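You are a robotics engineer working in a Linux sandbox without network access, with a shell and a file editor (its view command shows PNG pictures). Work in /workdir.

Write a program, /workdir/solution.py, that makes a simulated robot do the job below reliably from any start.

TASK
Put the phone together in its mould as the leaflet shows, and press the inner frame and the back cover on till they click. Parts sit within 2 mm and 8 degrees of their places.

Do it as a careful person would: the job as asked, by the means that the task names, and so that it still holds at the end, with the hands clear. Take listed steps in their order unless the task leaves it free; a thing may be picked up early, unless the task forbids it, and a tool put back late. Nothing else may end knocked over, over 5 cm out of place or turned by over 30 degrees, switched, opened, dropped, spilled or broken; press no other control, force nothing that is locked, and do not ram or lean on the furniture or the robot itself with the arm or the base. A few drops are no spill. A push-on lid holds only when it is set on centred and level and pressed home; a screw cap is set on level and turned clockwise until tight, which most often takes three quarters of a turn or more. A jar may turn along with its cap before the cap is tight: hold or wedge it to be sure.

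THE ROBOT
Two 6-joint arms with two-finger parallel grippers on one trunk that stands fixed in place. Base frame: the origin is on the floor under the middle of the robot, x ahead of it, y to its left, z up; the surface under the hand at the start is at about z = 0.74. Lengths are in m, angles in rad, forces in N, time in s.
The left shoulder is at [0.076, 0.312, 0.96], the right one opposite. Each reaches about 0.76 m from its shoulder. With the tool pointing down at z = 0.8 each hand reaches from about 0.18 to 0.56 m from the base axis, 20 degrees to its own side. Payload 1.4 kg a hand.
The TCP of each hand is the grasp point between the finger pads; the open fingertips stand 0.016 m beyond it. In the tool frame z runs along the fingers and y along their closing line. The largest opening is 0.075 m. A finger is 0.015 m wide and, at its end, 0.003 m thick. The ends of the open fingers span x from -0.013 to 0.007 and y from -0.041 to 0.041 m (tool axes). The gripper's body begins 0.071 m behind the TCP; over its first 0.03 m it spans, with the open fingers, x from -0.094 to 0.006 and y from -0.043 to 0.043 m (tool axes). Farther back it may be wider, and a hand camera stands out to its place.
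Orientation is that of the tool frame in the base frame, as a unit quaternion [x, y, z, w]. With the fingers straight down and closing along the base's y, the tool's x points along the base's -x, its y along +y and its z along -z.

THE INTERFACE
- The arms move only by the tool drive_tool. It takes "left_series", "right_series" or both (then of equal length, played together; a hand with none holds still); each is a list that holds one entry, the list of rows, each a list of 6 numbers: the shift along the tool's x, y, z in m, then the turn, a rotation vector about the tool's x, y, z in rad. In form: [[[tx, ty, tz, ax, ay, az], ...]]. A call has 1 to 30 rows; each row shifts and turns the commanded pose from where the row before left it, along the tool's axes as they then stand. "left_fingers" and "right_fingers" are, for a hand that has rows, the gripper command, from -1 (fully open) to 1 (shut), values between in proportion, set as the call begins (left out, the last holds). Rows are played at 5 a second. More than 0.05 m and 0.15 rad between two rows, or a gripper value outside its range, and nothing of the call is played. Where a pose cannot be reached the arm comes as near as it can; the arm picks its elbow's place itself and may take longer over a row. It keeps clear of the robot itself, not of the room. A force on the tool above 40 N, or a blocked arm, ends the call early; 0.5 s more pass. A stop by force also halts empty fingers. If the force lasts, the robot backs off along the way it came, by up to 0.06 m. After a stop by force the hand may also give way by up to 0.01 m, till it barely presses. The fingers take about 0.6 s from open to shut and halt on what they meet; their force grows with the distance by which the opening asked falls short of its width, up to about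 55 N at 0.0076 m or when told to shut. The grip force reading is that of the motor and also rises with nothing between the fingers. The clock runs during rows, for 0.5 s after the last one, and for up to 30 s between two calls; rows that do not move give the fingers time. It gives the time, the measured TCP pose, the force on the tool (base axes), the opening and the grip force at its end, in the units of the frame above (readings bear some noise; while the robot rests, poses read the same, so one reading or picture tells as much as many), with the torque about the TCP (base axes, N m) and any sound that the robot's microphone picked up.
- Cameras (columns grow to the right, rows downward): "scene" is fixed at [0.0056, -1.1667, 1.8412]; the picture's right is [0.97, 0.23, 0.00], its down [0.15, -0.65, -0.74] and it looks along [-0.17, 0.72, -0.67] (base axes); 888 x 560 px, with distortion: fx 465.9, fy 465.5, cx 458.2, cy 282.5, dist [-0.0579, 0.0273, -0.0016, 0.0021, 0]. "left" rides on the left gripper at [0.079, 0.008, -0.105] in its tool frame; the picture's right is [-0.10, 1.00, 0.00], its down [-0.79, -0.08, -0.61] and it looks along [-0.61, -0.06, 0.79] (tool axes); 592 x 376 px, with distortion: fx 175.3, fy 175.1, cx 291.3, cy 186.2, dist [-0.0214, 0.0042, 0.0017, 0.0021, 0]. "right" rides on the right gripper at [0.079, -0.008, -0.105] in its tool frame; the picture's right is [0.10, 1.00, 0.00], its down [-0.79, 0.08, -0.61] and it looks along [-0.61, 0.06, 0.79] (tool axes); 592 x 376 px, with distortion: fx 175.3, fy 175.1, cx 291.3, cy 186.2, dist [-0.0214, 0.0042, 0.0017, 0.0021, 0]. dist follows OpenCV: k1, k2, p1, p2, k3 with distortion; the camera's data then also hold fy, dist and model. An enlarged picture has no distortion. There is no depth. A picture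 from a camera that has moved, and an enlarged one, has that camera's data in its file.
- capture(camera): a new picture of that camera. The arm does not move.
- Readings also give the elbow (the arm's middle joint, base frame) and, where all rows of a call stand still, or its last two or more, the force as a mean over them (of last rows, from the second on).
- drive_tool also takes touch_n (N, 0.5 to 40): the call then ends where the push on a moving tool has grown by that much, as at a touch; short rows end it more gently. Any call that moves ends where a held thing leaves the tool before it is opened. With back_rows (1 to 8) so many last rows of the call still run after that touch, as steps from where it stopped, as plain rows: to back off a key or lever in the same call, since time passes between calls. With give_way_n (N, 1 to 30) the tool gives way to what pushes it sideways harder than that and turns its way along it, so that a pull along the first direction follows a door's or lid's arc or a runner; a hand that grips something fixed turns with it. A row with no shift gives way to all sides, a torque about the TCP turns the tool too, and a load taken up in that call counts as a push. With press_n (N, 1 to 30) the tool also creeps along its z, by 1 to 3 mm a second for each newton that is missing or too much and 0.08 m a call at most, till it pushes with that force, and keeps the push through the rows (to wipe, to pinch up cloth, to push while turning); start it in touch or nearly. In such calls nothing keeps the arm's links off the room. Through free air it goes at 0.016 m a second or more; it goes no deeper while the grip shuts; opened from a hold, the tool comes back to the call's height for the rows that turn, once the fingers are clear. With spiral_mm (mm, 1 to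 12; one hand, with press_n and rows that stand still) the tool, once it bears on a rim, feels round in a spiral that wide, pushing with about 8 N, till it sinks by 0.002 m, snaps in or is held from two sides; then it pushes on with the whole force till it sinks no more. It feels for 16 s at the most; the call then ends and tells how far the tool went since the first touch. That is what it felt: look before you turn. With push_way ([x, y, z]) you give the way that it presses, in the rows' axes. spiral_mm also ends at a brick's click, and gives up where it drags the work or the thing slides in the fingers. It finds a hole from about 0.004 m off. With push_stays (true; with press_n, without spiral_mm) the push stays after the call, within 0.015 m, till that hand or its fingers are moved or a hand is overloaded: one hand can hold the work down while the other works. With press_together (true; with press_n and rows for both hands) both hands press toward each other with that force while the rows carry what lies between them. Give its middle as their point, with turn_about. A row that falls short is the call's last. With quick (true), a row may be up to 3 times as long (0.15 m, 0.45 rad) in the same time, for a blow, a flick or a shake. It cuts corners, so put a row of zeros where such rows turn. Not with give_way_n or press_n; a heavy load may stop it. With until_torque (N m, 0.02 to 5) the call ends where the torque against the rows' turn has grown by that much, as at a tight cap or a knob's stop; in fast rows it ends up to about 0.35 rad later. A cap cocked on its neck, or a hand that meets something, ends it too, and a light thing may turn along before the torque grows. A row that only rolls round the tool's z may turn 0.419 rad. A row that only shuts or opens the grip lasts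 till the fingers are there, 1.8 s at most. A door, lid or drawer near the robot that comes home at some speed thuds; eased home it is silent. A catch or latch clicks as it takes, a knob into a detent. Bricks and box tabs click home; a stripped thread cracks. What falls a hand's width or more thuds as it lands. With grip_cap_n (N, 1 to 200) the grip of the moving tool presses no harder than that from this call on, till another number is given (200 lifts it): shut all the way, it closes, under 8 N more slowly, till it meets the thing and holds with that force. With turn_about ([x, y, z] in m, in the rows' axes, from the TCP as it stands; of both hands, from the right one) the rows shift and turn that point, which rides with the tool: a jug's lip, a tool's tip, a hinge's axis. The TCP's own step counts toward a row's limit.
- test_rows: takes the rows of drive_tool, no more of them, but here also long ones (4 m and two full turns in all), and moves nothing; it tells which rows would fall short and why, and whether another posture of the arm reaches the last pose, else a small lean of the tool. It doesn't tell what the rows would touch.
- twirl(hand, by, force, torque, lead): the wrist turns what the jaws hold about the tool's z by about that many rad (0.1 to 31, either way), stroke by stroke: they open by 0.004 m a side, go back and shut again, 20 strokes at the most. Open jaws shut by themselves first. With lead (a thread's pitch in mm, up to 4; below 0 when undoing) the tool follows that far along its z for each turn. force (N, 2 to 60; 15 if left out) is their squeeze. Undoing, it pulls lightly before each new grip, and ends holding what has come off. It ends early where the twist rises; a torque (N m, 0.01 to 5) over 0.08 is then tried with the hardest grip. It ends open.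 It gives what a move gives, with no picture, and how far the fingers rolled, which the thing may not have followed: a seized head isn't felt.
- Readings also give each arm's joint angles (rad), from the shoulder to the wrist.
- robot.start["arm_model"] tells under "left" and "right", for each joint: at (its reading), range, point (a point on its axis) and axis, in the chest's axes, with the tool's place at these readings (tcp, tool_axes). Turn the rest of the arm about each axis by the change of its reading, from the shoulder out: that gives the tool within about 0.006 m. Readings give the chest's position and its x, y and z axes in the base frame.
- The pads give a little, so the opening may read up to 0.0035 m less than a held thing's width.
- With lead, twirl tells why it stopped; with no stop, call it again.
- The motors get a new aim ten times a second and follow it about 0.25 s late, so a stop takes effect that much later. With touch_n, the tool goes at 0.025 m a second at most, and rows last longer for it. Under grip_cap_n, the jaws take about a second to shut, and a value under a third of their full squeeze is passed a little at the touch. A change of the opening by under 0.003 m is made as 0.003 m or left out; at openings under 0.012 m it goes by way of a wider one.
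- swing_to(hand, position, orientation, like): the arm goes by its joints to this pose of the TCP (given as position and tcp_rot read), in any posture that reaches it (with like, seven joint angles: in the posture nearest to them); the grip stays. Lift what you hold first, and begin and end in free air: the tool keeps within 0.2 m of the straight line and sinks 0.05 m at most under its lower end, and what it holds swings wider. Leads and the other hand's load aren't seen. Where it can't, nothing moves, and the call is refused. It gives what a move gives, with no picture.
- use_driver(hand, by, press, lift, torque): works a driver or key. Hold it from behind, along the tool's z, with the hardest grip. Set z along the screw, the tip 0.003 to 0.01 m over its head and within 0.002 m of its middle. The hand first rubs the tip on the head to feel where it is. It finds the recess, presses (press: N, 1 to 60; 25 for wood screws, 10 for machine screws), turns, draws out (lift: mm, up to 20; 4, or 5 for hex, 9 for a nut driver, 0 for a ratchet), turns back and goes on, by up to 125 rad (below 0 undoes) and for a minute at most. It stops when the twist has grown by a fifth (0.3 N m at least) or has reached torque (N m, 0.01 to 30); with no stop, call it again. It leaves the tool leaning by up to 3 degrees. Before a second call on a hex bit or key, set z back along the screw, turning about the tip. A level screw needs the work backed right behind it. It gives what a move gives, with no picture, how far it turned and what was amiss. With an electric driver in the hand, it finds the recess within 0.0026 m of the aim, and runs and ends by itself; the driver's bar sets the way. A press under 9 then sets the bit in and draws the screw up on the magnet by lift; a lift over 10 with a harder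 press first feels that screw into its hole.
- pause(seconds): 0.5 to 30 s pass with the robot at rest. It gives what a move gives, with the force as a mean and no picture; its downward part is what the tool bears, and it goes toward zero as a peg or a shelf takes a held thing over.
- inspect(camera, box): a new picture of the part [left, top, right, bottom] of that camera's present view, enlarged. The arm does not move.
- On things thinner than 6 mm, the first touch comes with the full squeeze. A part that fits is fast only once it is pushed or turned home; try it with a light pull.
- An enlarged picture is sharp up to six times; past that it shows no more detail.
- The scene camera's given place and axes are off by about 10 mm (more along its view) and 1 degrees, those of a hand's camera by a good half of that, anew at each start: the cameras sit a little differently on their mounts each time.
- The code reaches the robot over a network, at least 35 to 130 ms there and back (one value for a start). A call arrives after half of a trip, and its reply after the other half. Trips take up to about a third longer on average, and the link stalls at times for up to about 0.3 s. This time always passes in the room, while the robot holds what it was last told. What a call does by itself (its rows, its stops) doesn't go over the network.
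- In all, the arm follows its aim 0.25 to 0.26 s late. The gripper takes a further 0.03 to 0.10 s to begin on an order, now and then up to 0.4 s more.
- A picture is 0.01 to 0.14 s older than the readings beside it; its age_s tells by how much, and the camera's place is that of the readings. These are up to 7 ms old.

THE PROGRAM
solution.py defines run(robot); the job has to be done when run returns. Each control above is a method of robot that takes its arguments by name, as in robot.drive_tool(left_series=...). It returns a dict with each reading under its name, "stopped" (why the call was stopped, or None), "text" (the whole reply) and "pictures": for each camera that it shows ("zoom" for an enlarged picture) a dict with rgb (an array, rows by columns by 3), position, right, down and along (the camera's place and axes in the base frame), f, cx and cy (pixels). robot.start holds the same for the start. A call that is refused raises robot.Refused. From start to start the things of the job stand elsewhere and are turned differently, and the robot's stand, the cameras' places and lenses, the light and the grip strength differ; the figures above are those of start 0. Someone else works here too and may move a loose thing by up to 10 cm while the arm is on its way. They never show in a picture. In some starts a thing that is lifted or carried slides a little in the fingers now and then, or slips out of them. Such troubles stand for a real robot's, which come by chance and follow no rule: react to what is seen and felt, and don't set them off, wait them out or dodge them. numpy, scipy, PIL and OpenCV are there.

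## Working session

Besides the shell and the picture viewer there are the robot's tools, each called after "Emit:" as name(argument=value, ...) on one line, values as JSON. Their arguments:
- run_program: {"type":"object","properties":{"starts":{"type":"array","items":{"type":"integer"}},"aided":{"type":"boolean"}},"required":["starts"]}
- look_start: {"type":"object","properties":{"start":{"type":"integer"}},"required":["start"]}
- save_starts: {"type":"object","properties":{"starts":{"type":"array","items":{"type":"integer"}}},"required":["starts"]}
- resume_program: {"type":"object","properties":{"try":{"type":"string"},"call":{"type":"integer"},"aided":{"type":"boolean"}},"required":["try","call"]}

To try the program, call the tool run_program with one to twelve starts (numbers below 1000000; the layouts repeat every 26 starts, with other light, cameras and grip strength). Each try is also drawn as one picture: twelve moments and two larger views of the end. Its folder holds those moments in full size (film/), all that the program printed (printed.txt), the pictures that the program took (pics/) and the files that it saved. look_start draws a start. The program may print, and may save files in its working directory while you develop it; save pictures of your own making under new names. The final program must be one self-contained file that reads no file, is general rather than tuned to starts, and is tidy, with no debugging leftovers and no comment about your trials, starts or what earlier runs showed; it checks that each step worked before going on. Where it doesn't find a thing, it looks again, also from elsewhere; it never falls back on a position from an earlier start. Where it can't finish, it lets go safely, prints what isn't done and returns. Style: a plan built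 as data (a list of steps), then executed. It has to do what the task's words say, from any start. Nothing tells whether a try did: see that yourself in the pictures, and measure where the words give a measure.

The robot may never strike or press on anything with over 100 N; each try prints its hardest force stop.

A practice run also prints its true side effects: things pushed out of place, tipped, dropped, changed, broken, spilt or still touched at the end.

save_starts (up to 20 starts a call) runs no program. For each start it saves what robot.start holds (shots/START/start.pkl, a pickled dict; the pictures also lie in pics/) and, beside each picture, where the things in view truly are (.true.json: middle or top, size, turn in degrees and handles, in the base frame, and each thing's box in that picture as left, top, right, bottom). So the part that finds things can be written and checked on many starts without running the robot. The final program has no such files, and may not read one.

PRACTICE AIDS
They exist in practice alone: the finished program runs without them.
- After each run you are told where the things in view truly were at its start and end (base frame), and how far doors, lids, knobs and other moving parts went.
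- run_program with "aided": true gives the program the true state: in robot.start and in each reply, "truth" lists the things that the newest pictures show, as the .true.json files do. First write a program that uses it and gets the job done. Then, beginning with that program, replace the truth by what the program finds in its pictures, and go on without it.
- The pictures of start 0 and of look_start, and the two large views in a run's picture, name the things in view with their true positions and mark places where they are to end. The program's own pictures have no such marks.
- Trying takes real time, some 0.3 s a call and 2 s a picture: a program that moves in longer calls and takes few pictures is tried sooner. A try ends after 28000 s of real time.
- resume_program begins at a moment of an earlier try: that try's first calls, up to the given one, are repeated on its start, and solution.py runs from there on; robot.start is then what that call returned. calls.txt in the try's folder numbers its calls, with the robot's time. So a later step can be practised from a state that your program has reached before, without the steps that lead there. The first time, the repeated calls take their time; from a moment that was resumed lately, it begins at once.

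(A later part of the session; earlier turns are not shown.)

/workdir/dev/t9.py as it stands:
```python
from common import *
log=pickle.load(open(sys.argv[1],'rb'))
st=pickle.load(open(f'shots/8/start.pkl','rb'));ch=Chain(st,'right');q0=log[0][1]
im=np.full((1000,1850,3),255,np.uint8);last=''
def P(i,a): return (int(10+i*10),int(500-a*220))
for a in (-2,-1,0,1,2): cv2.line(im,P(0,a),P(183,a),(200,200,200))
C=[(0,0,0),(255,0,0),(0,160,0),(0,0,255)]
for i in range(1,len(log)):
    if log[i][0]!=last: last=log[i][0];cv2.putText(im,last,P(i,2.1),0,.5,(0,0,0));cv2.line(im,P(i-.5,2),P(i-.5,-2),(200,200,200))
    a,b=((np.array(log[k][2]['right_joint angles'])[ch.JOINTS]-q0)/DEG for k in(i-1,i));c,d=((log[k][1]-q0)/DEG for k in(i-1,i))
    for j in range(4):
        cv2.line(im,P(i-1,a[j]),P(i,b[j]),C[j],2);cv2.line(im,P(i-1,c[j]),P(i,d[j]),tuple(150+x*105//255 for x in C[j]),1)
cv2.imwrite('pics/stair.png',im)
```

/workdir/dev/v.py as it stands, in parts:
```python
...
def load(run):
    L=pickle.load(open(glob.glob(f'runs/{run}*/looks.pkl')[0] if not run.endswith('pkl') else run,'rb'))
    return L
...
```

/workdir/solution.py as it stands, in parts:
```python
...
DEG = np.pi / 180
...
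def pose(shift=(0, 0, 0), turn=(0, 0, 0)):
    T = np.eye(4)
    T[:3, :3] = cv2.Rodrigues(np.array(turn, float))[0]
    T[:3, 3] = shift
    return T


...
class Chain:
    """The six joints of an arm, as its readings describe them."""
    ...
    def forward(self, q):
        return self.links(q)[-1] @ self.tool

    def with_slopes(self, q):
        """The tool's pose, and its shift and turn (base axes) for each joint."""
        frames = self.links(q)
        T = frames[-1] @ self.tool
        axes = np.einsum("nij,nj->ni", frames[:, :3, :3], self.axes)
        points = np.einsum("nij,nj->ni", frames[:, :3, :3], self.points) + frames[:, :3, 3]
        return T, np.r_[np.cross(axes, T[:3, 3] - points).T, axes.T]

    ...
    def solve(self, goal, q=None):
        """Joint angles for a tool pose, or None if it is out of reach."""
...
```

```bash
cd /workdir; ls -la runs/*/ex.pkl pics/stair.png; python3 - <<'E'
import pickle,numpy as np
np.set_printoptions(precision=2,suppress=True,linewidth=200)
import glob
for f in sorted(glob.glob('runs/0*/ex.pkl')):
    try:
        log=pickle.load(open(f,'rb'));print(f,len(log),[t for t in dict.fromkeys(l[0] for l in log)][:20])
    except Exception as e: print(f,e)
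E
cd dev; python3 t9.py runs/012_start8/ex.pkl
```

```text
-rw-r--r-- 1 agent agent   159450 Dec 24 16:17 pics/stair.png
-rw-r--r-- 1 agent agent  4126844 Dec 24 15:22 runs/007_start4/ex.pkl
-rw-r--r-- 1 agent agent 68949005 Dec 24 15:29 runs/008_start5/ex.pkl
-rw-r--r-- 1 agent agent 68949005 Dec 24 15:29 runs/008_start8/ex.pkl
-rw-r--r-- 1 agent agent 68998166 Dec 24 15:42 runs/009_start5/ex.pkl
-rw-r--r-- 1 agent agent   180070 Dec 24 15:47 runs/010_start5/ex.pkl
-rw-r--r-- 1 agent agent   307482 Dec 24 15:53 runs/011_start5/ex.pkl
-rw-r--r-- 1 agent agent   212259 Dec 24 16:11 runs/012_start5/ex.pkl
-rw-r--r-- 1 agent agent   212259 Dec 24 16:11 runs/012_start8/ex.pkl
-rw-r--r-- 1 agent agent   198363 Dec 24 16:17 runs/013_start8/ex.pkl
runs/007_start4/ex.pkl unhashable type: 'numpy.ndarray'
runs/008_start5/ex.pkl unhashable type: 'numpy.ndarray'
runs/008_start8/ex.pkl unhashable type: 'numpy.ndarray'
runs/009_start5/ex.pkl 102 [0, 1, 2, 3, 4, 5]
runs/010_start5/ex.pkl 94 ['go', 'pause', 'pause3', 'zero', 'tiny', '2mm', 'swing']
runs/011_start5/ex.pkl 274 ['go', 'fast0', 'fast5', 'fast4', 'slow0', 'finger', 'stair1', 'back', 'stair2', 'stair3', 'pulse1 0.6', 'pulse1 -0.6', 'pulse1 0.9', 'pulse1 -0.9', 'pulse1 1.2', 'pulse1 -1.2', 'pulse1 1.5', 'pulse1 -1.5', 'pulse1 1.8', 'pulse1 -1.8']
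runs/012_start5/ex.pkl 188 ['go', 'dither', 'set 0', 'wait 0', 'back', 'set 1', 'wait 1', 'set 2', 'wait 2', 'set 3', 'wait 3', 'set 4', 'wait 4']
runs/012_start8/ex.pkl 188 ['go', 'dither', 'set 0', 'wait 0', 'back', 'set 1', 'wait 1', 'set 2', 'wait 2', 'set 3', 'wait 3', 'set 4', 'wait 4']
runs/013_start8/ex.pkl 181 ['go', 'row J1', 'row J6', 'row J3', 'row J2', 'swing J1', 'swing J6', 'swing J3', 'swing J2', 'slow J1', 'slow J6', 'slow J3', 'slow J2']
```

View /workdir/pics/stair.png

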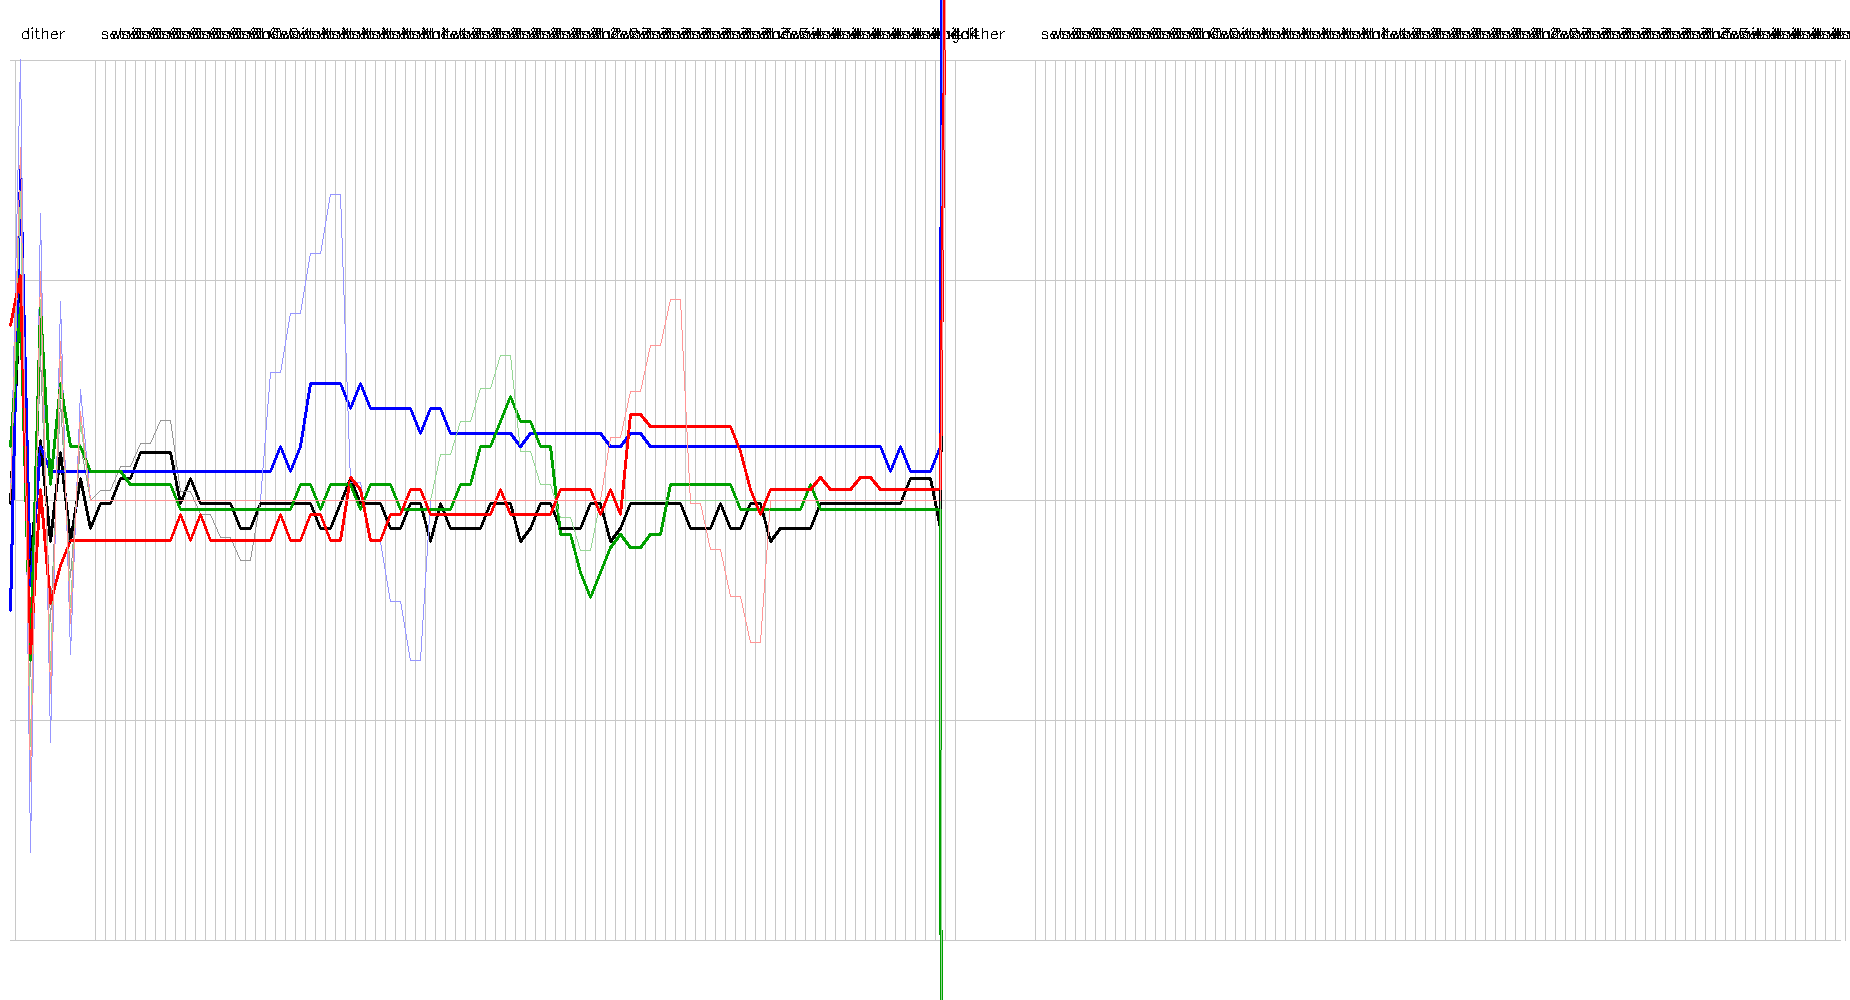

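```bash
cd /workdir; sed -n '/^def run/,$p' runs/013_start8/solution.py | head -60; cat > dev/j1.py <<'E'
from common import *
log=pickle.load(open(sys.argv[1],'rb'));n=int(sys.argv[2])
st=pickle.load(open(f'shots/{n}/start.pkl','rb'));ch=Chain(st,'right');q0=log[0][1]
def Q(r):
    T=pose(1000*np.array(r['right_position']));T[:3,:3]=Rotation.from_quat(r['right_tcp_rot']).as_matrix()
    a=np.array(r['right_joint angles'])[ch.JOINTS];return a,ch.solve(T,a)
for tag,q,r in log[int(sys.argv[3]):int(sys.argv[4])]:
    a,s=Q(r);print('%-9s'%tag,(q-q0)/DEG,'ang',(a-q0)/DEG,'ik',(s-q0)/DEG,r['right_force'])
print(r)
E
cd dev; python3 j1.py runs/013_start8/ex.pkl 8 0 62 | cut -c1-210
```

```text
def run(robot):
    y=Y(robot,'right');log=[];E=np.eye(6)*DEG
    def rec(tag,q,r): log.append((tag,q.copy(),{k:v for k,v in r.items() if k not in('pictures','text')}))
    def go(tag,q,n=1):
        a=log[-1][1] if log else q
        rec(tag,q,y.path([y.ch.forward(a+(q-a)*(k+1)/n) for k in range(n)],still=0))
    def sw(tag,q):
        T=y.ch.forward(q);y.cmd=T
        rec(tag,q,robot.swing_to(hand='right',position=list(T[:3,3]/1000),orientation=list(Rotation.from_matrix(T[:3,:3]).as_quat())))
    T=flat(480,-20,835,-0.0)@pose(turn=(0,-.25,0))@DOWN
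    q0=y.ch.solve(T);go('go',q0)
    tri=[1,2,3,4,3,2,1,0,-1,-2,-1,0]
    for name,mv in(('row',go),('swing',sw),('slow',lambda t,q:go(t,q,6))):
        for d in tri: mv(name+' J1',q0+.15*d*E[0])
        for d in tri: mv(name+' J6',q0+.5*d*E[5])
        for d in tri+tri: mv(name+' J3',q0+.2*d*E[2])
        for d in tri: mv(name+' J2',q0+.4*d*E[1])
    pickle.dump(log,open('ex.pkl','wb'))
go        [0. 0. 0. 0. 0. 0.] ang [-0.2  -0.67  0.53  0.53 -0.47 -0.16] ik [-0.23 -0.73  0.63  0.5  -0.59 -0.14] [-13.6, -9.6, -1.7]
row J1    [0.15 0.   0.   0.   0.   0.  ] ang [-0.08 -0.67  0.48  0.53 -0.58 -0.05] ik [-0.15 -0.71  0.44  0.53 -0.61 -0.07] [-7.1, -5.2, 0.5]
row J1    [0.3 0.  0.  0.  0.  0. ] ang [-0.08 -0.78  0.53  0.3  -0.58 -0.05] ik [-0.05 -0.72  0.36  0.43 -0.47  0.01] [3.3, 2.3, 1.3]
row J1    [0.45 0.   0.   0.   0.   0.  ] ang [ 0.21 -0.67  0.48  0.3  -0.29 -0.16] ik [ 0.17 -0.71  0.54  0.21 -0.29 -0.14] [-5.9, -5.4, -0.1]
row J1    [0.6 0.  0.  0.  0.  0. ] ang [ 0.32 -0.67  0.48  0.3  -0.29 -0.16] ik [ 0.3  -0.75  0.6   0.19 -0.28 -0.13] [-6.2, -4.7, -0.1]
row J1    [0.45 0.   0.   0.   0.   0.  ] ang [ 0.32 -0.67  0.36  0.3  -0.29 -0.16] ik [ 0.3  -0.75  0.6   0.19 -0.28 -0.13] [-6.5, -5.6, 0.1]
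row J1    [0.3 0.  0.  0.  0.  0. ] ang [ 0.21 -0.67  0.36  0.3  -0.29 -0.16] ik [ 0.27 -0.71  0.51  0.24 -0.28 -0.16] [-6.9, -4.8, -0.4]
row J1    [0.15 0.   0.   0.   0.   0.  ] ang [-0.02 -0.55  0.36  0.01 -0.35 -0.05] ik [ 0.04 -0.59  0.22  0.24 -0.33 -0.05] [-11.7, -7.8, -1.4]
row J1    [0. 0. 0. 0. 0. 0.] ang [ 0.09 -0.55  0.36  0.01 -0.29 -0.05] ik [ 0.09 -0.67  0.34  0.12 -0.26 -0.01] [-6.7, -4.3, -0.5]
row J1    [-0.15  0.    0.    0.    0.    0.  ] ang [-0.02 -0.55  0.36  0.01 -0.29 -0.05] ik [ 0.01 -0.66  0.32  0.12 -0.26  0.02] [-6.6, -4.1, -0.2]
row J1    [-0.3  0.   0.   0.   0.   0. ] ang [-0.02 -0.55  0.13  0.01 -0.29  0.01] ik [-0.05 -0.41 -0.11  0.29 -0.27 -0.03] [-7.8, -4.2, -0.8]
row J1    [-0.15  0.    0.    0.    0.    0.  ] ang [-0.02 -0.55  0.13  0.01 -0.29  0.01] ik [-0.02 -0.4  -0.15  0.33 -0.27 -0.01] [-8.4, -5.9, -0.6]
row J1    [0. 0. 0. 0. 0. 0.] ang [ 0.09 -0.55  0.13  0.01 -0.29  0.01] ik [ 0.05 -0.64  0.28 -0.03 -0.3  -0.06] [-6.4, -4.5, -1.2]
row J6    [0.  0.  0.  0.  0.  0.5] ang [ 0.09 -0.55  0.13  0.01 -0.29  0.24] ik [ 0.14 -0.52  0.09  0.07 -0.27  0.14] [-5.4, -4.0, 0.4]
row J6    [0. 0. 0. 0. 0. 1.] ang [ 0.09 -0.55  0.13  0.01 -0.18  0.75] ik [ 0.08 -0.47 -0.02  0.16 -0.21  0.77] [-5.2, -4.2, -0.1]
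row J6    [0.  0.  0.  0.  0.  1.5] ang [ 0.09 -0.55  0.25 -0.11 -0.18  1.21] ik [ 0.05 -0.63  0.28 -0.09 -0.18  1.31] [-1.1, -0.2, 0.4]
row J6    [0. 0. 0. 0. 0. 2.] ang [ 0.09 -0.55  0.25 -0.11 -0.18  1.21] ik [ 0.02 -0.52  0.08  0.08 -0.25  1.3 ] [-1.5, -0.7, 0.7]
row J6    [0.  0.  0.  0.  0.  1.5] ang [ 0.09 -0.55  0.25 -0.11 -0.18  1.21] ik [ 0.02 -0.52  0.08  0.08 -0.25  1.3 ] [-0.5, -1.3, 0.9]
row J6    [0. 0. 0. 0. 0. 1.] ang [ 0.09 -0.55  0.13 -0.11 -0.18  1.15] ik [ 0.03 -0.51  0.08  0.06 -0.27  1.19] [-4.1, -3.1, 0.1]
row J6    [0.  0.  0.  0.  0.  0.5] ang [-0.02 -0.55  0.25 -0.11 -0.18  0.81] ik [ 0.06 -0.6   0.25 -0.06 -0.15  0.74] [-0.5, -0.4, 0.5]
row J6    [0. 0. 0. 0. 0. 0.] ang [-0.02 -0.55  0.25 -0.11 -0.18  0.52] ik [ 0.02 -0.64  0.34 -0.13 -0.17  0.59] [-0.7, 0.9, 1.3]
row J6    [ 0.   0.   0.   0.   0.  -0.5] ang [ 0.09 -0.55  0.25 -0.11 -0.18  0.12] ik [ 0.12 -0.56  0.16  0.01 -0.1   0.22] [0.1, 0.4, 0.8]
row J6    [ 0.  0.  0.  0.  0. -1.] ang [-0.02 -0.55  0.25 -0.11 -0.18 -0.68] ik [-0.   -0.55  0.19  0.   -0.28 -0.69] [1.1, 0.3, 0.4]
row J6    [ 0.   0.   0.   0.   0.  -0.5] ang [ 0.09 -0.55  0.25 -0.11 -0.18 -0.56] ik [ 0.07 -0.66  0.42 -0.21 -0.2  -0.63] [-1.1, 0.1, -0.2]
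row J6    [0. 0. 0. 0. 0. 0.] ang [ 0.09 -0.44  0.13 -0.11 -0.06 -0.45] ik [ 0.09 -0.52  0.17 -0.03 -0.09 -0.51] [-5.0, -3.3, 0.5]
row J3    [0.  0.  0.2 0.  0.  0. ] ang [ 0.09 -0.44  0.13  0.01 -0.18 -0.45] ik [ 0.11 -0.38 -0.11  0.21 -0.15 -0.48] [-4.7, -3.5, -2.0]
row J3    [0.  0.  0.4 0.  0.  0. ] ang [-0.02 -0.55  0.25 -0.11 -0.18 -0.45] ik [ 0.04 -0.57  0.26 -0.08 -0.1  -0.55] [-0.3, -1.6, 0.7]
row J3    [0.  0.  0.6 0.  0.  0. ] ang [-0.08 -0.44  0.53 -0.11 -0.18 -0.45] ik [-0.05 -0.51  0.58 -0.04 -0.09 -0.39] [-8.6, -4.7, 0.7]
row J3    [0.  0.  0.8 0.  0.  0. ] ang [-0.02 -0.55  0.65 -0.11 -0.18 -0.45] ik [ 0.01 -0.57  0.75 -0.15 -0.09 -0.44] [-0.8, -1.2, -0.3]
row J3    [0.  0.  0.6 0.  0.  0. ] ang [-0.02 -0.44  0.53  0.01 -0.18 -0.45] ik [ 0.03 -0.54  0.68 -0.11 -0.08 -0.42] [-8.6, -6.0, -2.3]
row J3    [0.  0.  0.4 0.  0.  0. ] ang [ 0.09 -0.04 -0.21  0.41 -0.18 -0.39] ik [ 0.04 -0.13 -0.31  0.41 -0.18 -0.4 ] [-12.9, -9.3, -1.5]
row J3    [0.  0.  0.2 0.  0.  0. ] ang [-0.02 -0.26  0.25 -0.28 -0.18 -0.39] ik [ 0.05 -0.11  0.01 -0.01 -0.1  -0.3 ] [-3.8, -1.7, 0.5]
row J3    [0. 0. 0. 0. 0. 0.] ang [-0.02 -0.15 -0.04 -0.11 -0.18 -0.39] ik [-0.   -0.05 -0.34  0.27 -0.11 -0.35] [-6.2, -5.1, -1.3]
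row J3    [ 0.   0.  -0.2  0.   0.   0. ] ang [-0.02 -0.15 -0.15  0.01 -0.18 -0.39] ik [-0.01 -0.23 -0.16  0.02 -0.09 -0.37] [-4.3, -3.8, -1.0]
row J3    [ 0.   0.  -0.4  0.   0.   0. ] ang [-0.02 -0.15 -0.61  0.12 -0.18 -0.39] ik [ 0.03 -0.21 -0.58  0.11 -0.15 -0.35] [-2.5, 0.0, 0.2]
row J3    [ 0.   0.  -0.2  0.   0.   0. ] ang [-0.02 -0.26 -0.44  0.01 -0.18 -0.39] ik [ 0.04 -0.31 -0.36 -0.02 -0.14 -0.34] [4.1, 4.2, 2.1]
row J3    [0. 0. 0. 0. 0. 0.] ang [-0.02 -0.15 -0.55  0.18 -0.18 -0.39] ik [ 0.04 -0.22 -0.48  0.16 -0.11 -0.33] [-1.6, -1.9, 0.2]
row J3    [0.  0.  0.2 0.  0.  0. ] ang [-0.02 -0.15 -0.44  0.12 -0.18 -0.39] ik [ 0.03 -0.24 -0.46  0.17 -0.11 -0.34] [-0.3, -0.2, 1.9]
row J3    [0.  0.  0.4 0.  0.  0. ] ang [-0.02 -0.26  0.48 -0.22 -0.18 -0.39] ik [-0.04 -0.45  0.82 -0.4  -0.18 -0.37] [-0.8, -0.5, 0.4]
row J3    [0.  0.  0.6 0.  0.  0. ] ang [-0.02 -0.15  0.53  0.01 -0.18 -0.39] ik [-0.   -0.15  0.51  0.13 -0.25 -0.4 ] [-9.5, -6.2, -1.1]
row J3    [0.  0.  0.8 0.  0.  0. ] ang [-0.02 -0.26  0.65  0.01 -0.18 -0.39] ik [ 0.02 -0.26  0.63  0.04 -0.17 -0.28] [3.6, 1.8, 1.4]
row J3    [0.  0.  0.6 0.  0.  0. ] ang [-0.02 -0.15  0.53  0.01 -0.18 -0.39] ik [-0.01 -0.27  0.66  0.01 -0.17 -0.31] [-3.0, -2.0, 0.2]
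row J3    [0.  0.  0.4 0.  0.  0. ] ang [-0.02 -0.15  0.53  0.01 -0.18 -0.28] ik [-0.02 -0.24  0.64  0.01 -0.16 -0.2 ] [-2.6, -1.0, 0.6]
row J3    [0.  0.  0.2 0.  0.  0. ] ang [-0.02 -0.04 -0.21  0.3  -0.18 -0.28] ik [ 0.01 -0.01 -0.54  0.58 -0.07 -0.33] [-8.1, -5.6, -1.1]
row J3    [0. 0. 0. 0. 0. 0.] ang [-0.08 -0.15  0.08  0.01 -0.18 -0.28] ik [-0.04 -0.08 -0.27  0.24 -0.11 -0.27] [-0.6, -1.6, 0.1]
row J3    [ 0.   0.  -0.2  0.   0.   0. ] ang [ 0.09 -0.26 -0.04  0.01 -0.18 -0.28] ik [ 0.16 -0.23 -0.09  0.05 -0.12 -0.31] [6.8, 3.7, 0.0]
row J3    [ 0.   0.  -0.4  0.   0.   0. ] ang [-0.02 -0.15 -0.33  0.18 -0.18 -0.28] ik [ 0.   -0.15 -0.34  0.22 -0.13 -0.23] [-6.0, -3.6, -1.2]
row J3    [ 0.   0.  -0.2  0.   0.   0. ] ang [-0.08 -0.15 -0.21  0.12 -0.18 -0.28] ik [-0.06 -0.15 -0.36  0.24 -0.13 -0.18] [-5.1, -2.8, -1.5]
row J3    [0. 0. 0. 0. 0. 0.] ang [-0.02 -0.15 -0.15  0.01 -0.18 -0.28] ik [ 0.01 -0.2  -0.22  0.16 -0.13 -0.22] [2.7, 2.6, 2.3]
row J2    [0.  0.4 0.  0.  0.  0. ] ang [-0.02 -0.15 -0.04  0.18 -0.18 -0.16] ik [-0.02 -0.18 -0.03  0.19 -0.16 -0.24] [-4.4, -2.9, 0.5]
row J2    [0.  0.8 0.  0.  0.  0. ] ang [-0.02  0.02 -0.15  0.18 -0.18 -0.16] ik [ 0.03 -0.02 -0.01  0.18 -0.12 -0.18] [-5.3, -3.7, 0.2]
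row J2    [0.  1.2 0.  0.  0.  0. ] ang [ 0.09  0.77 -0.15  0.12  0.05  0.01] ik [ 0.09  0.58  0.04  0.03 -0.    0.02] [-7.9, -5.7, -0.1]
row J2    [0.  1.6 0.  0.  0.  0. ] ang [ 0.09  0.65  0.13 -0.11  0.05 -0.05] ik [ 0.03  0.62  0.13 -0.   -0.07 -0.03] [-1.3, -2.1, 1.9]
row J2    [0.  1.2 0.  0.  0.  0. ] ang [-0.08  0.77  0.08  0.12  0.05 -0.05] ik [-0.07  0.79 -0.16  0.25 -0.06 -0.12] [-10.7, -7.0, -0.2]
row J2    [0.  0.8 0.  0.  0.  0. ] ang [-0.08  0.77  0.08  0.01  0.05 -0.05] ik [-0.06  0.67  0.03  0.1   0.02 -0.  ] [-7.3, -4.6, -0.9]
row J2    [0.  0.4 0.  0.  0.  0. ] ang [-0.08  0.65  0.53 -0.51 -0.06 -0.05] ik [-0.12  0.71  0.34 -0.32 -0.09 -0.06] [-8.5, -5.6, -0.6]
row J2    [0. 0. 0. 0. 0. 0.] ang [ 0.09  0.54  0.53 -0.39  0.05 -0.05] ik [ 0.07  0.51  0.63 -0.4  -0.07  0.01] [-1.4, -1.8, -2.1]
row J2    [ 0.  -0.4  0.   0.   0.   0. ] ang [ 0.09  0.54 -0.61  0.53 -0.06 -0.05] ik [ 0.08  0.48 -0.5   0.4   0.01 -0.13] [8.1, 6.4, -1.0]
row J2    [ 0.  -0.8  0.   0.   0.   0. ] ang [ 0.09  0.25 -0.15  0.01  0.05 -0.05] ik [ 0.09  0.18  0.02 -0.07  0.06 -0.02] [6.8, 5.3, -0.2]
row J2    [ 0.  -0.4  0.   0.   0.   0. ] ang [ 0.09  0.37 -0.15  0.01  0.05 -0.05] ik [ 0.07  0.29 -0.12  0.04 -0.01 -0.14] [5.3, 4.2, -0.5]
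row J2    [0. 0. 0. 0. 0. 0.] ang [-0.02  0.42 -0.44  0.58  0.05 -0.05] ik [-0.    0.5  -0.6   0.74 -0.02 -0.07] [-6.2, -4.3, -1.2]
swing J1  [0.15 0.   0.   0.   0.   0.  ] ang [ 0.09  0.37 -0.33  0.53  0.05 -0.05] ik [ 0.14  0.32 -0.37  0.55 -0.03  0.06] [0.9, -0.4, -1.4]
{'stopped': None, 'time_s': 56.0, 'left_position': [0.2869, 0.4212, 0.9634], 'left_tcp_rot': [-0.002, 1.0, 0.008, -0.01], 'left_force': [0.2, 0.3, -0.3], 'left_moment': [-0.02, 0.01, 0.02], 'left_grip_width': 0
```

```bash
cd /workdir; cat > dev/j2.py <<'E'
from common import *
log=pickle.load(open(sys.argv[1],'rb'));n=int(sys.argv[2])
st=pickle.load(open(f'shots/{n}/start.pkl','rb'));ch=Chain(st,'right');q0=log[0][1]
K=np.array([80,80,80,10,10,10.])
for tag,q,r in log[int(sys.argv[3]):int(sys.argv[4])]:
    a=np.array(r['right_joint angles'])[ch.JOINTS];T,J=ch.with_slopes(a)
    tau=J[:3].T@np.array(r['right_force'])/1000+J[3:].T@np.array(r['right_moment'])
    A=ch.forward(q);B=A.copy();B[:3,3]=np.round(B[:3,3]);qa=ch.solve(B,q)
    print('%-9s'%tag,((q-q0)/DEG)[:4],'round',((qa-q0)/DEG)[:4],'ang',((a-q0)/DEG)[:4],'est',((a-tau/K-q0)/DEG)[:4],A[:3,3])
E
cd dev; python3 j2.py runs/013_start8/ex.pkl 8 24 110 | cut -c1-210; sed -n '/^class Y/,/^def run/p' ../runs/013_start8/solution.py
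```

```text
row J6    [0. 0. 0. 0.] round [0. 0. 0. 0.] ang [ 0.09 -0.44  0.13 -0.11] est [ 0.05 -0.78 -0.92 -8.38] [480. -20. 835.]
row J3    [0.  0.  0.2 0. ] round [-0.03 -0.15  0.49 -0.15] ang [ 0.09 -0.44  0.13  0.01] est [ 0.17 -1.57 -1.31 -7.8 ] [479.21 -20.52 834.08]
row J3    [0.  0.  0.4 0. ] round [ 0.03 -0.1   0.62 -0.12] ang [-0.02 -0.55  0.25 -0.11] est [ 0.36 -0.43  0.14 -1.82] [478.42 -21.05 833.16]
row J3    [0.  0.  0.6 0. ] round [-0.06  0.03  0.6  -0.04] ang [-0.08 -0.44  0.53 -0.11] est [ -0.42  -0.99  -1.17 -13.2 ] [477.62 -21.58 832.24]
row J3    [0.  0.  0.8 0. ] round [-0.    0.08  0.72 -0.  ] ang [-0.02 -0.55  0.65 -0.11] est [ 0.13 -0.78  0.32 -2.09] [476.83 -22.11 831.33]
row J3    [0.  0.  0.6 0. ] round [-0.06  0.03  0.6  -0.04] ang [-0.02 -0.44  0.53  0.01] est [  0.01  -2.09  -1.87 -14.29] [477.62 -21.58 832.24]
row J3    [0.  0.  0.4 0. ] round [ 0.03 -0.1   0.62 -0.12] ang [ 0.09 -0.04 -0.21  0.41] est [  0.26  -1.84  -3.45 -21.01] [478.42 -21.05 833.16]
row J3    [0.  0.  0.2 0. ] round [-0.03 -0.15  0.49 -0.15] ang [-0.02 -0.26  0.25 -0.28] est [-0.3  -0.44 -0.44 -5.89] [479.21 -20.52 834.08]
row J3    [0. 0. 0. 0.] round [0. 0. 0. 0.] ang [-0.02 -0.15 -0.04 -0.11] est [  0.22  -1.27  -1.8  -11.11] [480. -20. 835.]
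row J3    [ 0.   0.  -0.2  0. ] round [ 0.03  0.15 -0.5   0.15] ang [-0.02 -0.15 -0.15  0.01] est [ 0.23 -1.   -1.44 -8.02] [480.79 -19.48 835.93]
row J3    [ 0.   0.  -0.4  0. ] round [-0.03  0.11 -0.63  0.12] ang [-0.02 -0.15 -0.61  0.12] est [-0.55 -0.27 -0.98 -2.82] [481.57 -18.96 836.86]
row J3    [ 0.   0.  -0.2  0. ] round [ 0.03  0.15 -0.5   0.15] ang [-0.02 -0.26 -0.44  0.01] est [-0.52  0.92  1.02  7.86] [480.79 -19.48 835.93]
row J3    [0. 0. 0. 0.] round [0. 0. 0. 0.] ang [-0.02 -0.15 -0.55  0.18] est [ 0.19 -0.28 -0.96 -3.04] [480. -20. 835.]
row J3    [0.  0.  0.2 0. ] round [-0.03 -0.15  0.49 -0.15] ang [-0.02 -0.15 -0.44  0.12] est [-0.04  0.47 -0.16 -0.32] [479.21 -20.52 834.08]
row J3    [0.  0.  0.4 0. ] round [ 0.03 -0.1   0.62 -0.12] ang [-0.02 -0.26  0.48 -0.22] est [-0.07 -0.22  0.36 -1.57] [478.42 -21.05 833.16]
row J3    [0.  0.  0.6 0. ] round [-0.06  0.03  0.6  -0.04] ang [-0.02 -0.15  0.53  0.01] est [ -0.05  -1.49  -1.82 -15.45] [477.62 -21.58 832.24]
row J3    [0.  0.  0.8 0. ] round [-0.    0.08  0.72 -0.  ] ang [-0.02 -0.26  0.65  0.01] est [0.11 0.53 1.65 5.34] [476.83 -22.11 831.33]
row J3    [0.  0.  0.6 0. ] round [-0.06  0.03  0.6  -0.04] ang [-0.02 -0.15  0.53  0.01] est [-0.04 -0.37 -0.09 -4.71] [477.62 -21.58 832.24]
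row J3    [0.  0.  0.4 0. ] round [ 0.03 -0.1   0.62 -0.12] ang [-0.02 -0.15  0.53  0.01] est [-0.26 -0.19  0.12 -3.74] [478.42 -21.05 833.16]
row J3    [0.  0.  0.2 0. ] round [-0.03 -0.15  0.49 -0.15] ang [-0.02 -0.04 -0.21  0.3 ] est [  0.01  -1.23  -2.26 -13.08] [479.21 -20.52 834.08]
row J3    [0. 0. 0. 0.] round [0. 0. 0. 0.] ang [-0.08 -0.15  0.08  0.01] est [ 0.24 -0.27 -0.2  -2.14] [480. -20. 835.]
row J3    [ 0.   0.  -0.2  0. ] round [ 0.03  0.15 -0.5   0.15] ang [ 0.09 -0.26 -0.04  0.01] est [ 0.36  0.35  1.39 10.33] [480.79 -19.48 835.93]
row J3    [ 0.   0.  -0.4  0. ] round [-0.03  0.11 -0.63  0.12] ang [-0.02 -0.15 -0.33  0.18] est [-0.16 -1.17 -1.89 -9.63] [481.57 -18.96 836.86]
row J3    [ 0.   0.  -0.2  0. ] round [ 0.03  0.15 -0.5   0.15] ang [-0.08 -0.15 -0.21  0.12] est [-0.27 -1.16 -1.59 -7.93] [480.79 -19.48 835.93]
row J3    [0. 0. 0. 0.] round [0. 0. 0. 0.] ang [-0.02 -0.15 -0.15  0.01] est [-0.27  0.93  0.95  5.04] [480. -20. 835.]
row J2    [0.  0.4 0.  0. ] round [ 0.06  0.41 -0.1   0.1 ] ang [-0.02 -0.15 -0.04  0.18] est [-0.09 -0.41 -0.93 -6.89] [479.26 -20.49 831.62]
row J2    [0.  0.8 0.  0. ] round [-0.03  0.94 -0.22  0.07] ang [-0.02  0.02 -0.15  0.18] est [ 0.02 -0.5  -1.38 -8.99] [478.51 -20.99 828.24]
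row J2    [0.  1.2 0.  0. ] round [-0.06  1.17  0.02 -0.  ] ang [ 0.09  0.77 -0.15  0.12] est [  0.18  -0.14  -2.05 -13.25] [477.74 -21.5  824.87]
row J2    [0.  1.6 0.  0. ] round [-0.    1.6  -0.11  0.11] ang [ 0.09  0.65  0.13 -0.11] est [ 0.45  1.07  0.01 -3.4 ] [476.94 -22.03 821.51]
row J2    [0.  1.2 0.  0. ] round [-0.06  1.17  0.02 -0.  ] ang [-0.08  0.77  0.08  0.12] est [ -0.08  -0.45  -2.42 -17.33] [477.74 -21.5  824.87]
row J2    [0.  0.8 0.  0. ] round [-0.03  0.94 -0.22  0.07] ang [-0.08  0.77  0.08  0.01] est [ -0.11  -0.3   -1.73 -11.64] [478.51 -20.99 828.24]
row J2    [0.  0.4 0.  0. ] round [ 0.06  0.41 -0.1   0.1 ] ang [-0.08  0.65  0.53 -0.51] est [ -0.06  -0.4   -1.47 -13.81] [479.26 -20.49 831.62]
row J2    [0. 0. 0. 0.] round [0. 0. 0. 0.] ang [ 0.09  0.54  0.53 -0.39] est [ 0.35 -0.35 -0.24 -3.22] [480. -20. 835.]
row J2    [ 0.  -0.4  0.   0. ] round [-0.06 -0.4   0.09 -0.1 ] ang [ 0.09  0.54 -0.61  0.53] est [-0.2   1.09  1.16 14.63] [480.72 -19.52 838.39]
row J2    [ 0.  -0.8  0.   0. ] round [ 0.03 -0.91  0.15 -0.04] ang [ 0.09  0.25 -0.15  0.01] est [-0.15  0.92  1.44 11.72] [481.41 -19.06 841.78]
row J2    [ 0.  -0.4  0.   0. ] round [-0.06 -0.4   0.09 -0.1 ] ang [ 0.09  0.37 -0.15  0.01] est [-0.13  0.8   1.06  9.36] [480.72 -19.52 838.39]
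row J2    [0. 0. 0. 0.] round [0. 0. 0. 0.] ang [-0.02  0.42 -0.44  0.58] est [  0.06  -0.68  -2.13 -10.08] [480. -20. 835.]
swing J1  [0.15 0.   0.   0.  ] round [ 0.16 -0.09  0.17 -0.08] ang [ 0.09  0.37 -0.33  0.53] est [ 0.38 -0.08 -0.5   1.09] [479.27 -18.9  835.  ]
swing J1  [0.3 0.  0.  0. ] round [ 0.25  0.09 -0.17  0.07] ang [ 0.21  0.37 -0.33  0.53] est [ 0.14  0.05 -0.73 -1.73] [478.53 -17.8  835.  ]
swing J1  [0.45 0.   0.   0.  ] round [ 0.41  0.   -0.   -0.  ] ang [ 0.21  0.37 -0.33  0.53] est [ 0.52  0.26 -0.55 -1.08] [477.79 -16.71 835.  ]
swing J1  [0.6 0.  0.  0. ] round [ 0.57 -0.09  0.16 -0.08] ang [ 0.32  0.25  0.13 -0.11] est [0.31 1.02 1.41 7.95] [477.04 -15.62 835.  ]
swing J1  [0.45 0.   0.   0.  ] round [ 0.41  0.   -0.   -0.  ] ang [ 0.32  0.37  0.13 -0.11] est [0.54 0.45 0.71 4.9 ] [477.79 -16.71 835.  ]
swing J1  [0.3 0.  0.  0. ] round [ 0.25  0.09 -0.17  0.07] ang [ 0.09  0.42 -0.44  0.58] est [  0.41  -1.19  -3.34 -18.75] [478.53 -17.8  835.  ]
swing J1  [0.15 0.   0.   0.  ] round [ 0.16 -0.09  0.17 -0.08] ang [ 0.21  0.37  0.08 -0.11] est [-0.01  0.65  0.86  5.88] [479.27 -18.9  835.  ]
swing J1  [0. 0. 0. 0.] round [0. 0. 0. 0.] ang [ 0.09  0.25  0.36 -0.22] est [-0.18  0.98  1.9  10.63] [480. -20. 835.]
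swing J1  [-0.15  0.    0.    0.  ] round [-0.16  0.09 -0.18  0.08] ang [-0.02  0.37  0.36 -0.11] est [-0.1  -0.13 -0.44 -5.15] [480.73 -21.1  835.  ]
swing J1  [-0.3  0.   0.   0. ] round [-0.25 -0.09  0.17 -0.07] ang [-0.08  0.25  0.36 -0.11] est [-0.16  0.6   0.94  3.64] [481.46 -22.2  835.  ]
swing J1  [-0.15  0.    0.    0.  ] round [-0.16  0.09 -0.18  0.08] ang [-0.02  0.25  0.36 -0.11] est [-0.23  0.19  0.49  1.31] [480.73 -21.1  835.  ]
swing J1  [0. 0. 0. 0.] round [0. 0. 0. 0.] ang [-0.02  0.25  0.48 -0.22] est [ 0.03  1.09  2.15 11.29] [480. -20. 835.]
swing J6  [0. 0. 0. 0.] round [-0.04 -0.07  0.14 -0.07] ang [ 0.09  0.25  0.36 -0.22] est [0.16 0.02 0.5  2.16] [480.   -19.62 835.  ]
swing J6  [0. 0. 0. 0.] round [ 0.02  0.04 -0.08  0.04] ang [ 0.09  0.25  0.36 -0.22] est [0.12 0.46 0.59 0.91] [480.01 -19.23 835.  ]
swing J6  [0. 0. 0. 0.] round [-0.01 -0.03  0.06 -0.03] ang [ 0.21  0.25  0.36 -0.22] est [0.18 0.54 1.57 9.46] [480.02 -18.85 835.  ]
swing J6  [0. 0. 0. 0.] round [ 0.05  0.08 -0.15  0.08] ang [ 0.09  0.25  0.36 -0.22] est [0.15 0.01 0.35 0.65] [480.03 -18.46 835.01]
swing J6  [0. 0. 0. 0.] round [-0.01 -0.03  0.06 -0.03] ang [-0.02  0.25  0.36 -0.22] est [0.19 0.51 1.04 4.86] [480.02 -18.85 835.  ]
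swing J6  [0. 0. 0. 0.] round [ 0.02  0.04 -0.08  0.04] ang [0.09 0.37 0.13 0.01] est [ 0.05  0.27  0.02 -0.49] [480.01 -19.23 835.  ]
swing J6  [0. 0. 0. 0.] round [-0.04 -0.07  0.14 -0.07] ang [ 0.09  0.25  0.36 -0.22] est [0.57 0.57 0.97 3.99] [480.   -19.62 835.  ]
swing J6  [0. 0. 0. 0.] round [0. 0. 0. 0.] ang [ 0.09  0.25  0.25 -0.22] est [-0.04 -0.04  0.12 -0.02] [480. -20. 835.]
swing J6  [0. 0. 0. 0.] round [ 0.04  0.07 -0.14  0.07] ang [-0.02  0.25  0.36 -0.22] est [0.12 0.67 1.46 7.97] [480.   -20.38 835.  ]
swing J6  [0. 0. 0. 0.] round [-0.02 -0.05  0.09 -0.04] ang [-0.02  0.14  0.36 -0.22] est [-0.31  1.45  2.74 15.79] [480.01 -20.77 835.  ]
swing J6  [0. 0. 0. 0.] round [ 0.04  0.07 -0.14  0.07] ang [ 0.21  0.37  0.25 -0.22] est [  0.13  -0.69  -1.62 -12.52] [480.   -20.38 835.  ]
swing J6  [0. 0. 0. 0.] round [0. 0. 0. 0.] ang [-0.02  0.25  0.25 -0.22] est [ 0.04 -0.37 -0.6  -5.16] [480. -20. 835.]
swing J3  [0.  0.  0.2 0. ] round [-0.03 -0.15  0.49 -0.15] ang [ 0.09  0.25  0.25 -0.22] est [-0.07 -0.34 -0.53 -4.62] [479.21 -20.52 834.08]
swing J3  [0.  0.  0.4 0. ] round [ 0.03 -0.1   0.62 -0.12] ang [ 0.09  0.25  0.25 -0.11] est [ 0.26  0.22  0.07 -1.61] [478.42 -21.05 833.16]
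swing J3  [0.  0.  0.6 0. ] round [-0.06  0.03  0.6  -0.04] ang [ 0.09  0.14  0.65 -0.22] est [0.18 0.9  1.88 7.53] [477.62 -21.58 832.24]
swing J3  [0.  0.  0.8 0. ] round [-0.    0.08  0.72 -0.  ] ang [-0.02  0.25  0.65 -0.22] est [0.13 0.86 1.47 4.46] [476.83 -22.11 831.33]
swing J3  [0.  0.  0.6 0. ] round [-0.06  0.03  0.6  -0.04] ang [ 0.09  0.25  0.53 -0.11] est [ 0.07 -0.32  0.11 -1.2 ] [477.62 -21.58 832.24]
swing J3  [0.  0.  0.4 0. ] round [ 0.03 -0.1   0.62 -0.12] ang [-0.02  0.37 -0.04  0.3 ] est [ -0.25  -1.11  -2.69 -17.22] [478.42 -21.05 833.16]
swing J3  [0.  0.  0.2 0. ] round [-0.03 -0.15  0.49 -0.15] ang [0.09 0.25 0.08 0.12] est [ 0.02 -0.28 -0.96 -6.88] [479.21 -20.52 834.08]
swing J3  [0. 0. 0. 0.] round [0. 0. 0. 0.] ang [ 0.09  0.14  0.36 -0.39] est [ 0.11  1.48  3.02 17.8 ] [480. -20. 835.]
swing J3  [ 0.   0.  -0.2  0. ] round [ 0.03  0.15 -0.5   0.15] ang [ 0.09  0.25  0.36 -0.28] est [ 0.03 -0.01  0.2  -0.53] [480.79 -19.48 835.93]
swing J3  [ 0.   0.  -0.4  0. ] round [-0.03  0.11 -0.63  0.12] ang [-0.02  0.37 -0.15 -0.22] est [ 0.07 -0.38 -1.3  -7.29] [481.57 -18.96 836.86]
swing J3  [ 0.   0.  -0.2  0. ] round [ 0.03  0.15 -0.5   0.15] ang [-0.02  0.25 -0.04 -0.28] est [-0.41  0.57  0.48  3.04] [480.79 -19.48 835.93]
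swing J3  [0. 0. 0. 0.] round [0. 0. 0. 0.] ang [-0.02  0.25 -0.04 -0.22] est [-0.21  0.76  0.72  4.5 ] [480. -20. 835.]
swing J3  [0.  0.  0.2 0. ] round [-0.03 -0.15  0.49 -0.15] ang [ 0.09  0.25  0.25 -0.28] est [0.04 0.81 1.45 8.34] [479.21 -20.52 834.08]
swing J3  [0.  0.  0.4 0. ] round [ 0.03 -0.1   0.62 -0.12] ang [-0.02  0.25  0.48 -0.28] est [  0.16  -0.53  -1.36 -13.39] [478.42 -21.05 833.16]
swing J3  [0.  0.  0.6 0. ] round [-0.06  0.03  0.6  -0.04] ang [ 0.09  0.14  0.65 -0.39] est [-0.03  1.43  3.27 17.88] [477.62 -21.58 832.24]
swing J3  [0.  0.  0.8 0. ] round [-0.    0.08  0.72 -0.  ] ang [-0.08  0.25  0.94 -0.28] est [ -0.07  -0.82  -0.79 -11.03] [476.83 -22.11 831.33]
swing J3  [0.  0.  0.6 0. ] round [-0.06  0.03  0.6  -0.04] ang [ 0.09  0.37  0.76 -0.22] est [ -0.11  -1.2   -2.1  -19.13] [477.62 -21.58 832.24]
swing J3  [0.  0.  0.4 0. ] round [ 0.03 -0.1   0.62 -0.12] ang [-0.02  0.37  0.36  0.12] est [ -0.04  -1.11  -1.85 -13.3 ] [478.42 -21.05 833.16]
swing J3  [0.  0.  0.2 0. ] round [-0.03 -0.15  0.49 -0.15] ang [ 0.09  0.14  0.53 -0.39] est [-0.14  0.98  1.77  7.  ] [479.21 -20.52 834.08]
swing J3  [0. 0. 0. 0.] round [0. 0. 0. 0.] ang [ 0.09  0.25  0.48 -0.39] est [-0.01 -0.42 -0.03 -1.82] [480. -20. 835.]
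swing J3  [ 0.   0.  -0.2  0. ] round [ 0.03  0.15 -0.5   0.15] ang [ 0.09  0.25  0.25 -0.28] est [ 0.15 -0.92 -1.24 -8.3 ] [480.79 -19.48 835.93]
swing J3  [ 0.   0.  -0.4  0. ] round [-0.03  0.11 -0.63  0.12] ang [ 0.09  0.25  0.08 -0.28] est [ 0.16 -0.1  -0.16 -0.79] [481.57 -18.96 836.86]
swing J3  [ 0.   0.  -0.2  0. ] round [ 0.03  0.15 -0.5   0.15] ang [-0.02  0.14  0.08 -0.28] est [0.24 0.95 1.37 7.87] [480.79 -19.48 835.93]
swing J3  [0. 0. 0. 0.] round [0. 0. 0. 0.] ang [-0.02  0.25  0.08 -0.11] est [-0.12  0.86  0.92  4.81] [480. -20. 835.]
swing J2  [0.  0.4 0.  0. ] round [ 0.06  0.41 -0.1   0.1 ] ang [-0.02  0.25  0.48 -0.39] est [-0.25  0.79  0.96  1.36] [479.26 -20.49 831.62]
class Y:
    def __init__(s,robot,h):
        s.robot=robot;s.h=h;s.ch=Chain(robot.start,h);s.cmd=read_tool(robot.start,h);s.log=[];s.pic=robot.start['pictures'][h]
        s.mount=inv(s.cmd)@read_cam(s.pic)
    def path(s,Ts,still=1,step=30,**k):
        rows=[]
        for T in Ts:
            d=twist(inv(s.cmd)@T);n=int(max(1,np.ceil(np.linalg.norm(d[:3])/step),np.ceil(np.linalg.norm(d[3:])/.12)));A=s.cmd
            for i in range(1,n+1):
                B=A@pose(d[:3]*i/n,d[3:]*i/n);e=twist(inv(s.cmd)@B);rows.append([*map(float,e[:3]/1000),*map(float,e[3:])]);s.cmd=B
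        r=s.robot.drive_tool(**{s.h+'_series':[rows+[[0]*6]*still]},**k);s.r=r
        return r
    def zoom(s,P,z):
        c=s.pic;d=carry(inv(read_tool(s.r,s.h)@s.mount),P)
        u=c['cx']+c['f']*d[0]/d[2];v=c['cy']+c['f']*d[1]/d[2]
        w,hh=296/z,188/z;u=np.clip(u,w,592-w);v=np.clip(v,hh,376-hh)
        return s.robot.inspect(camera=s.h,box=[int(u-w),int(v-hh),int(u+w),int(v+hh)])['pictures']['zoom']
def run(robot):
```

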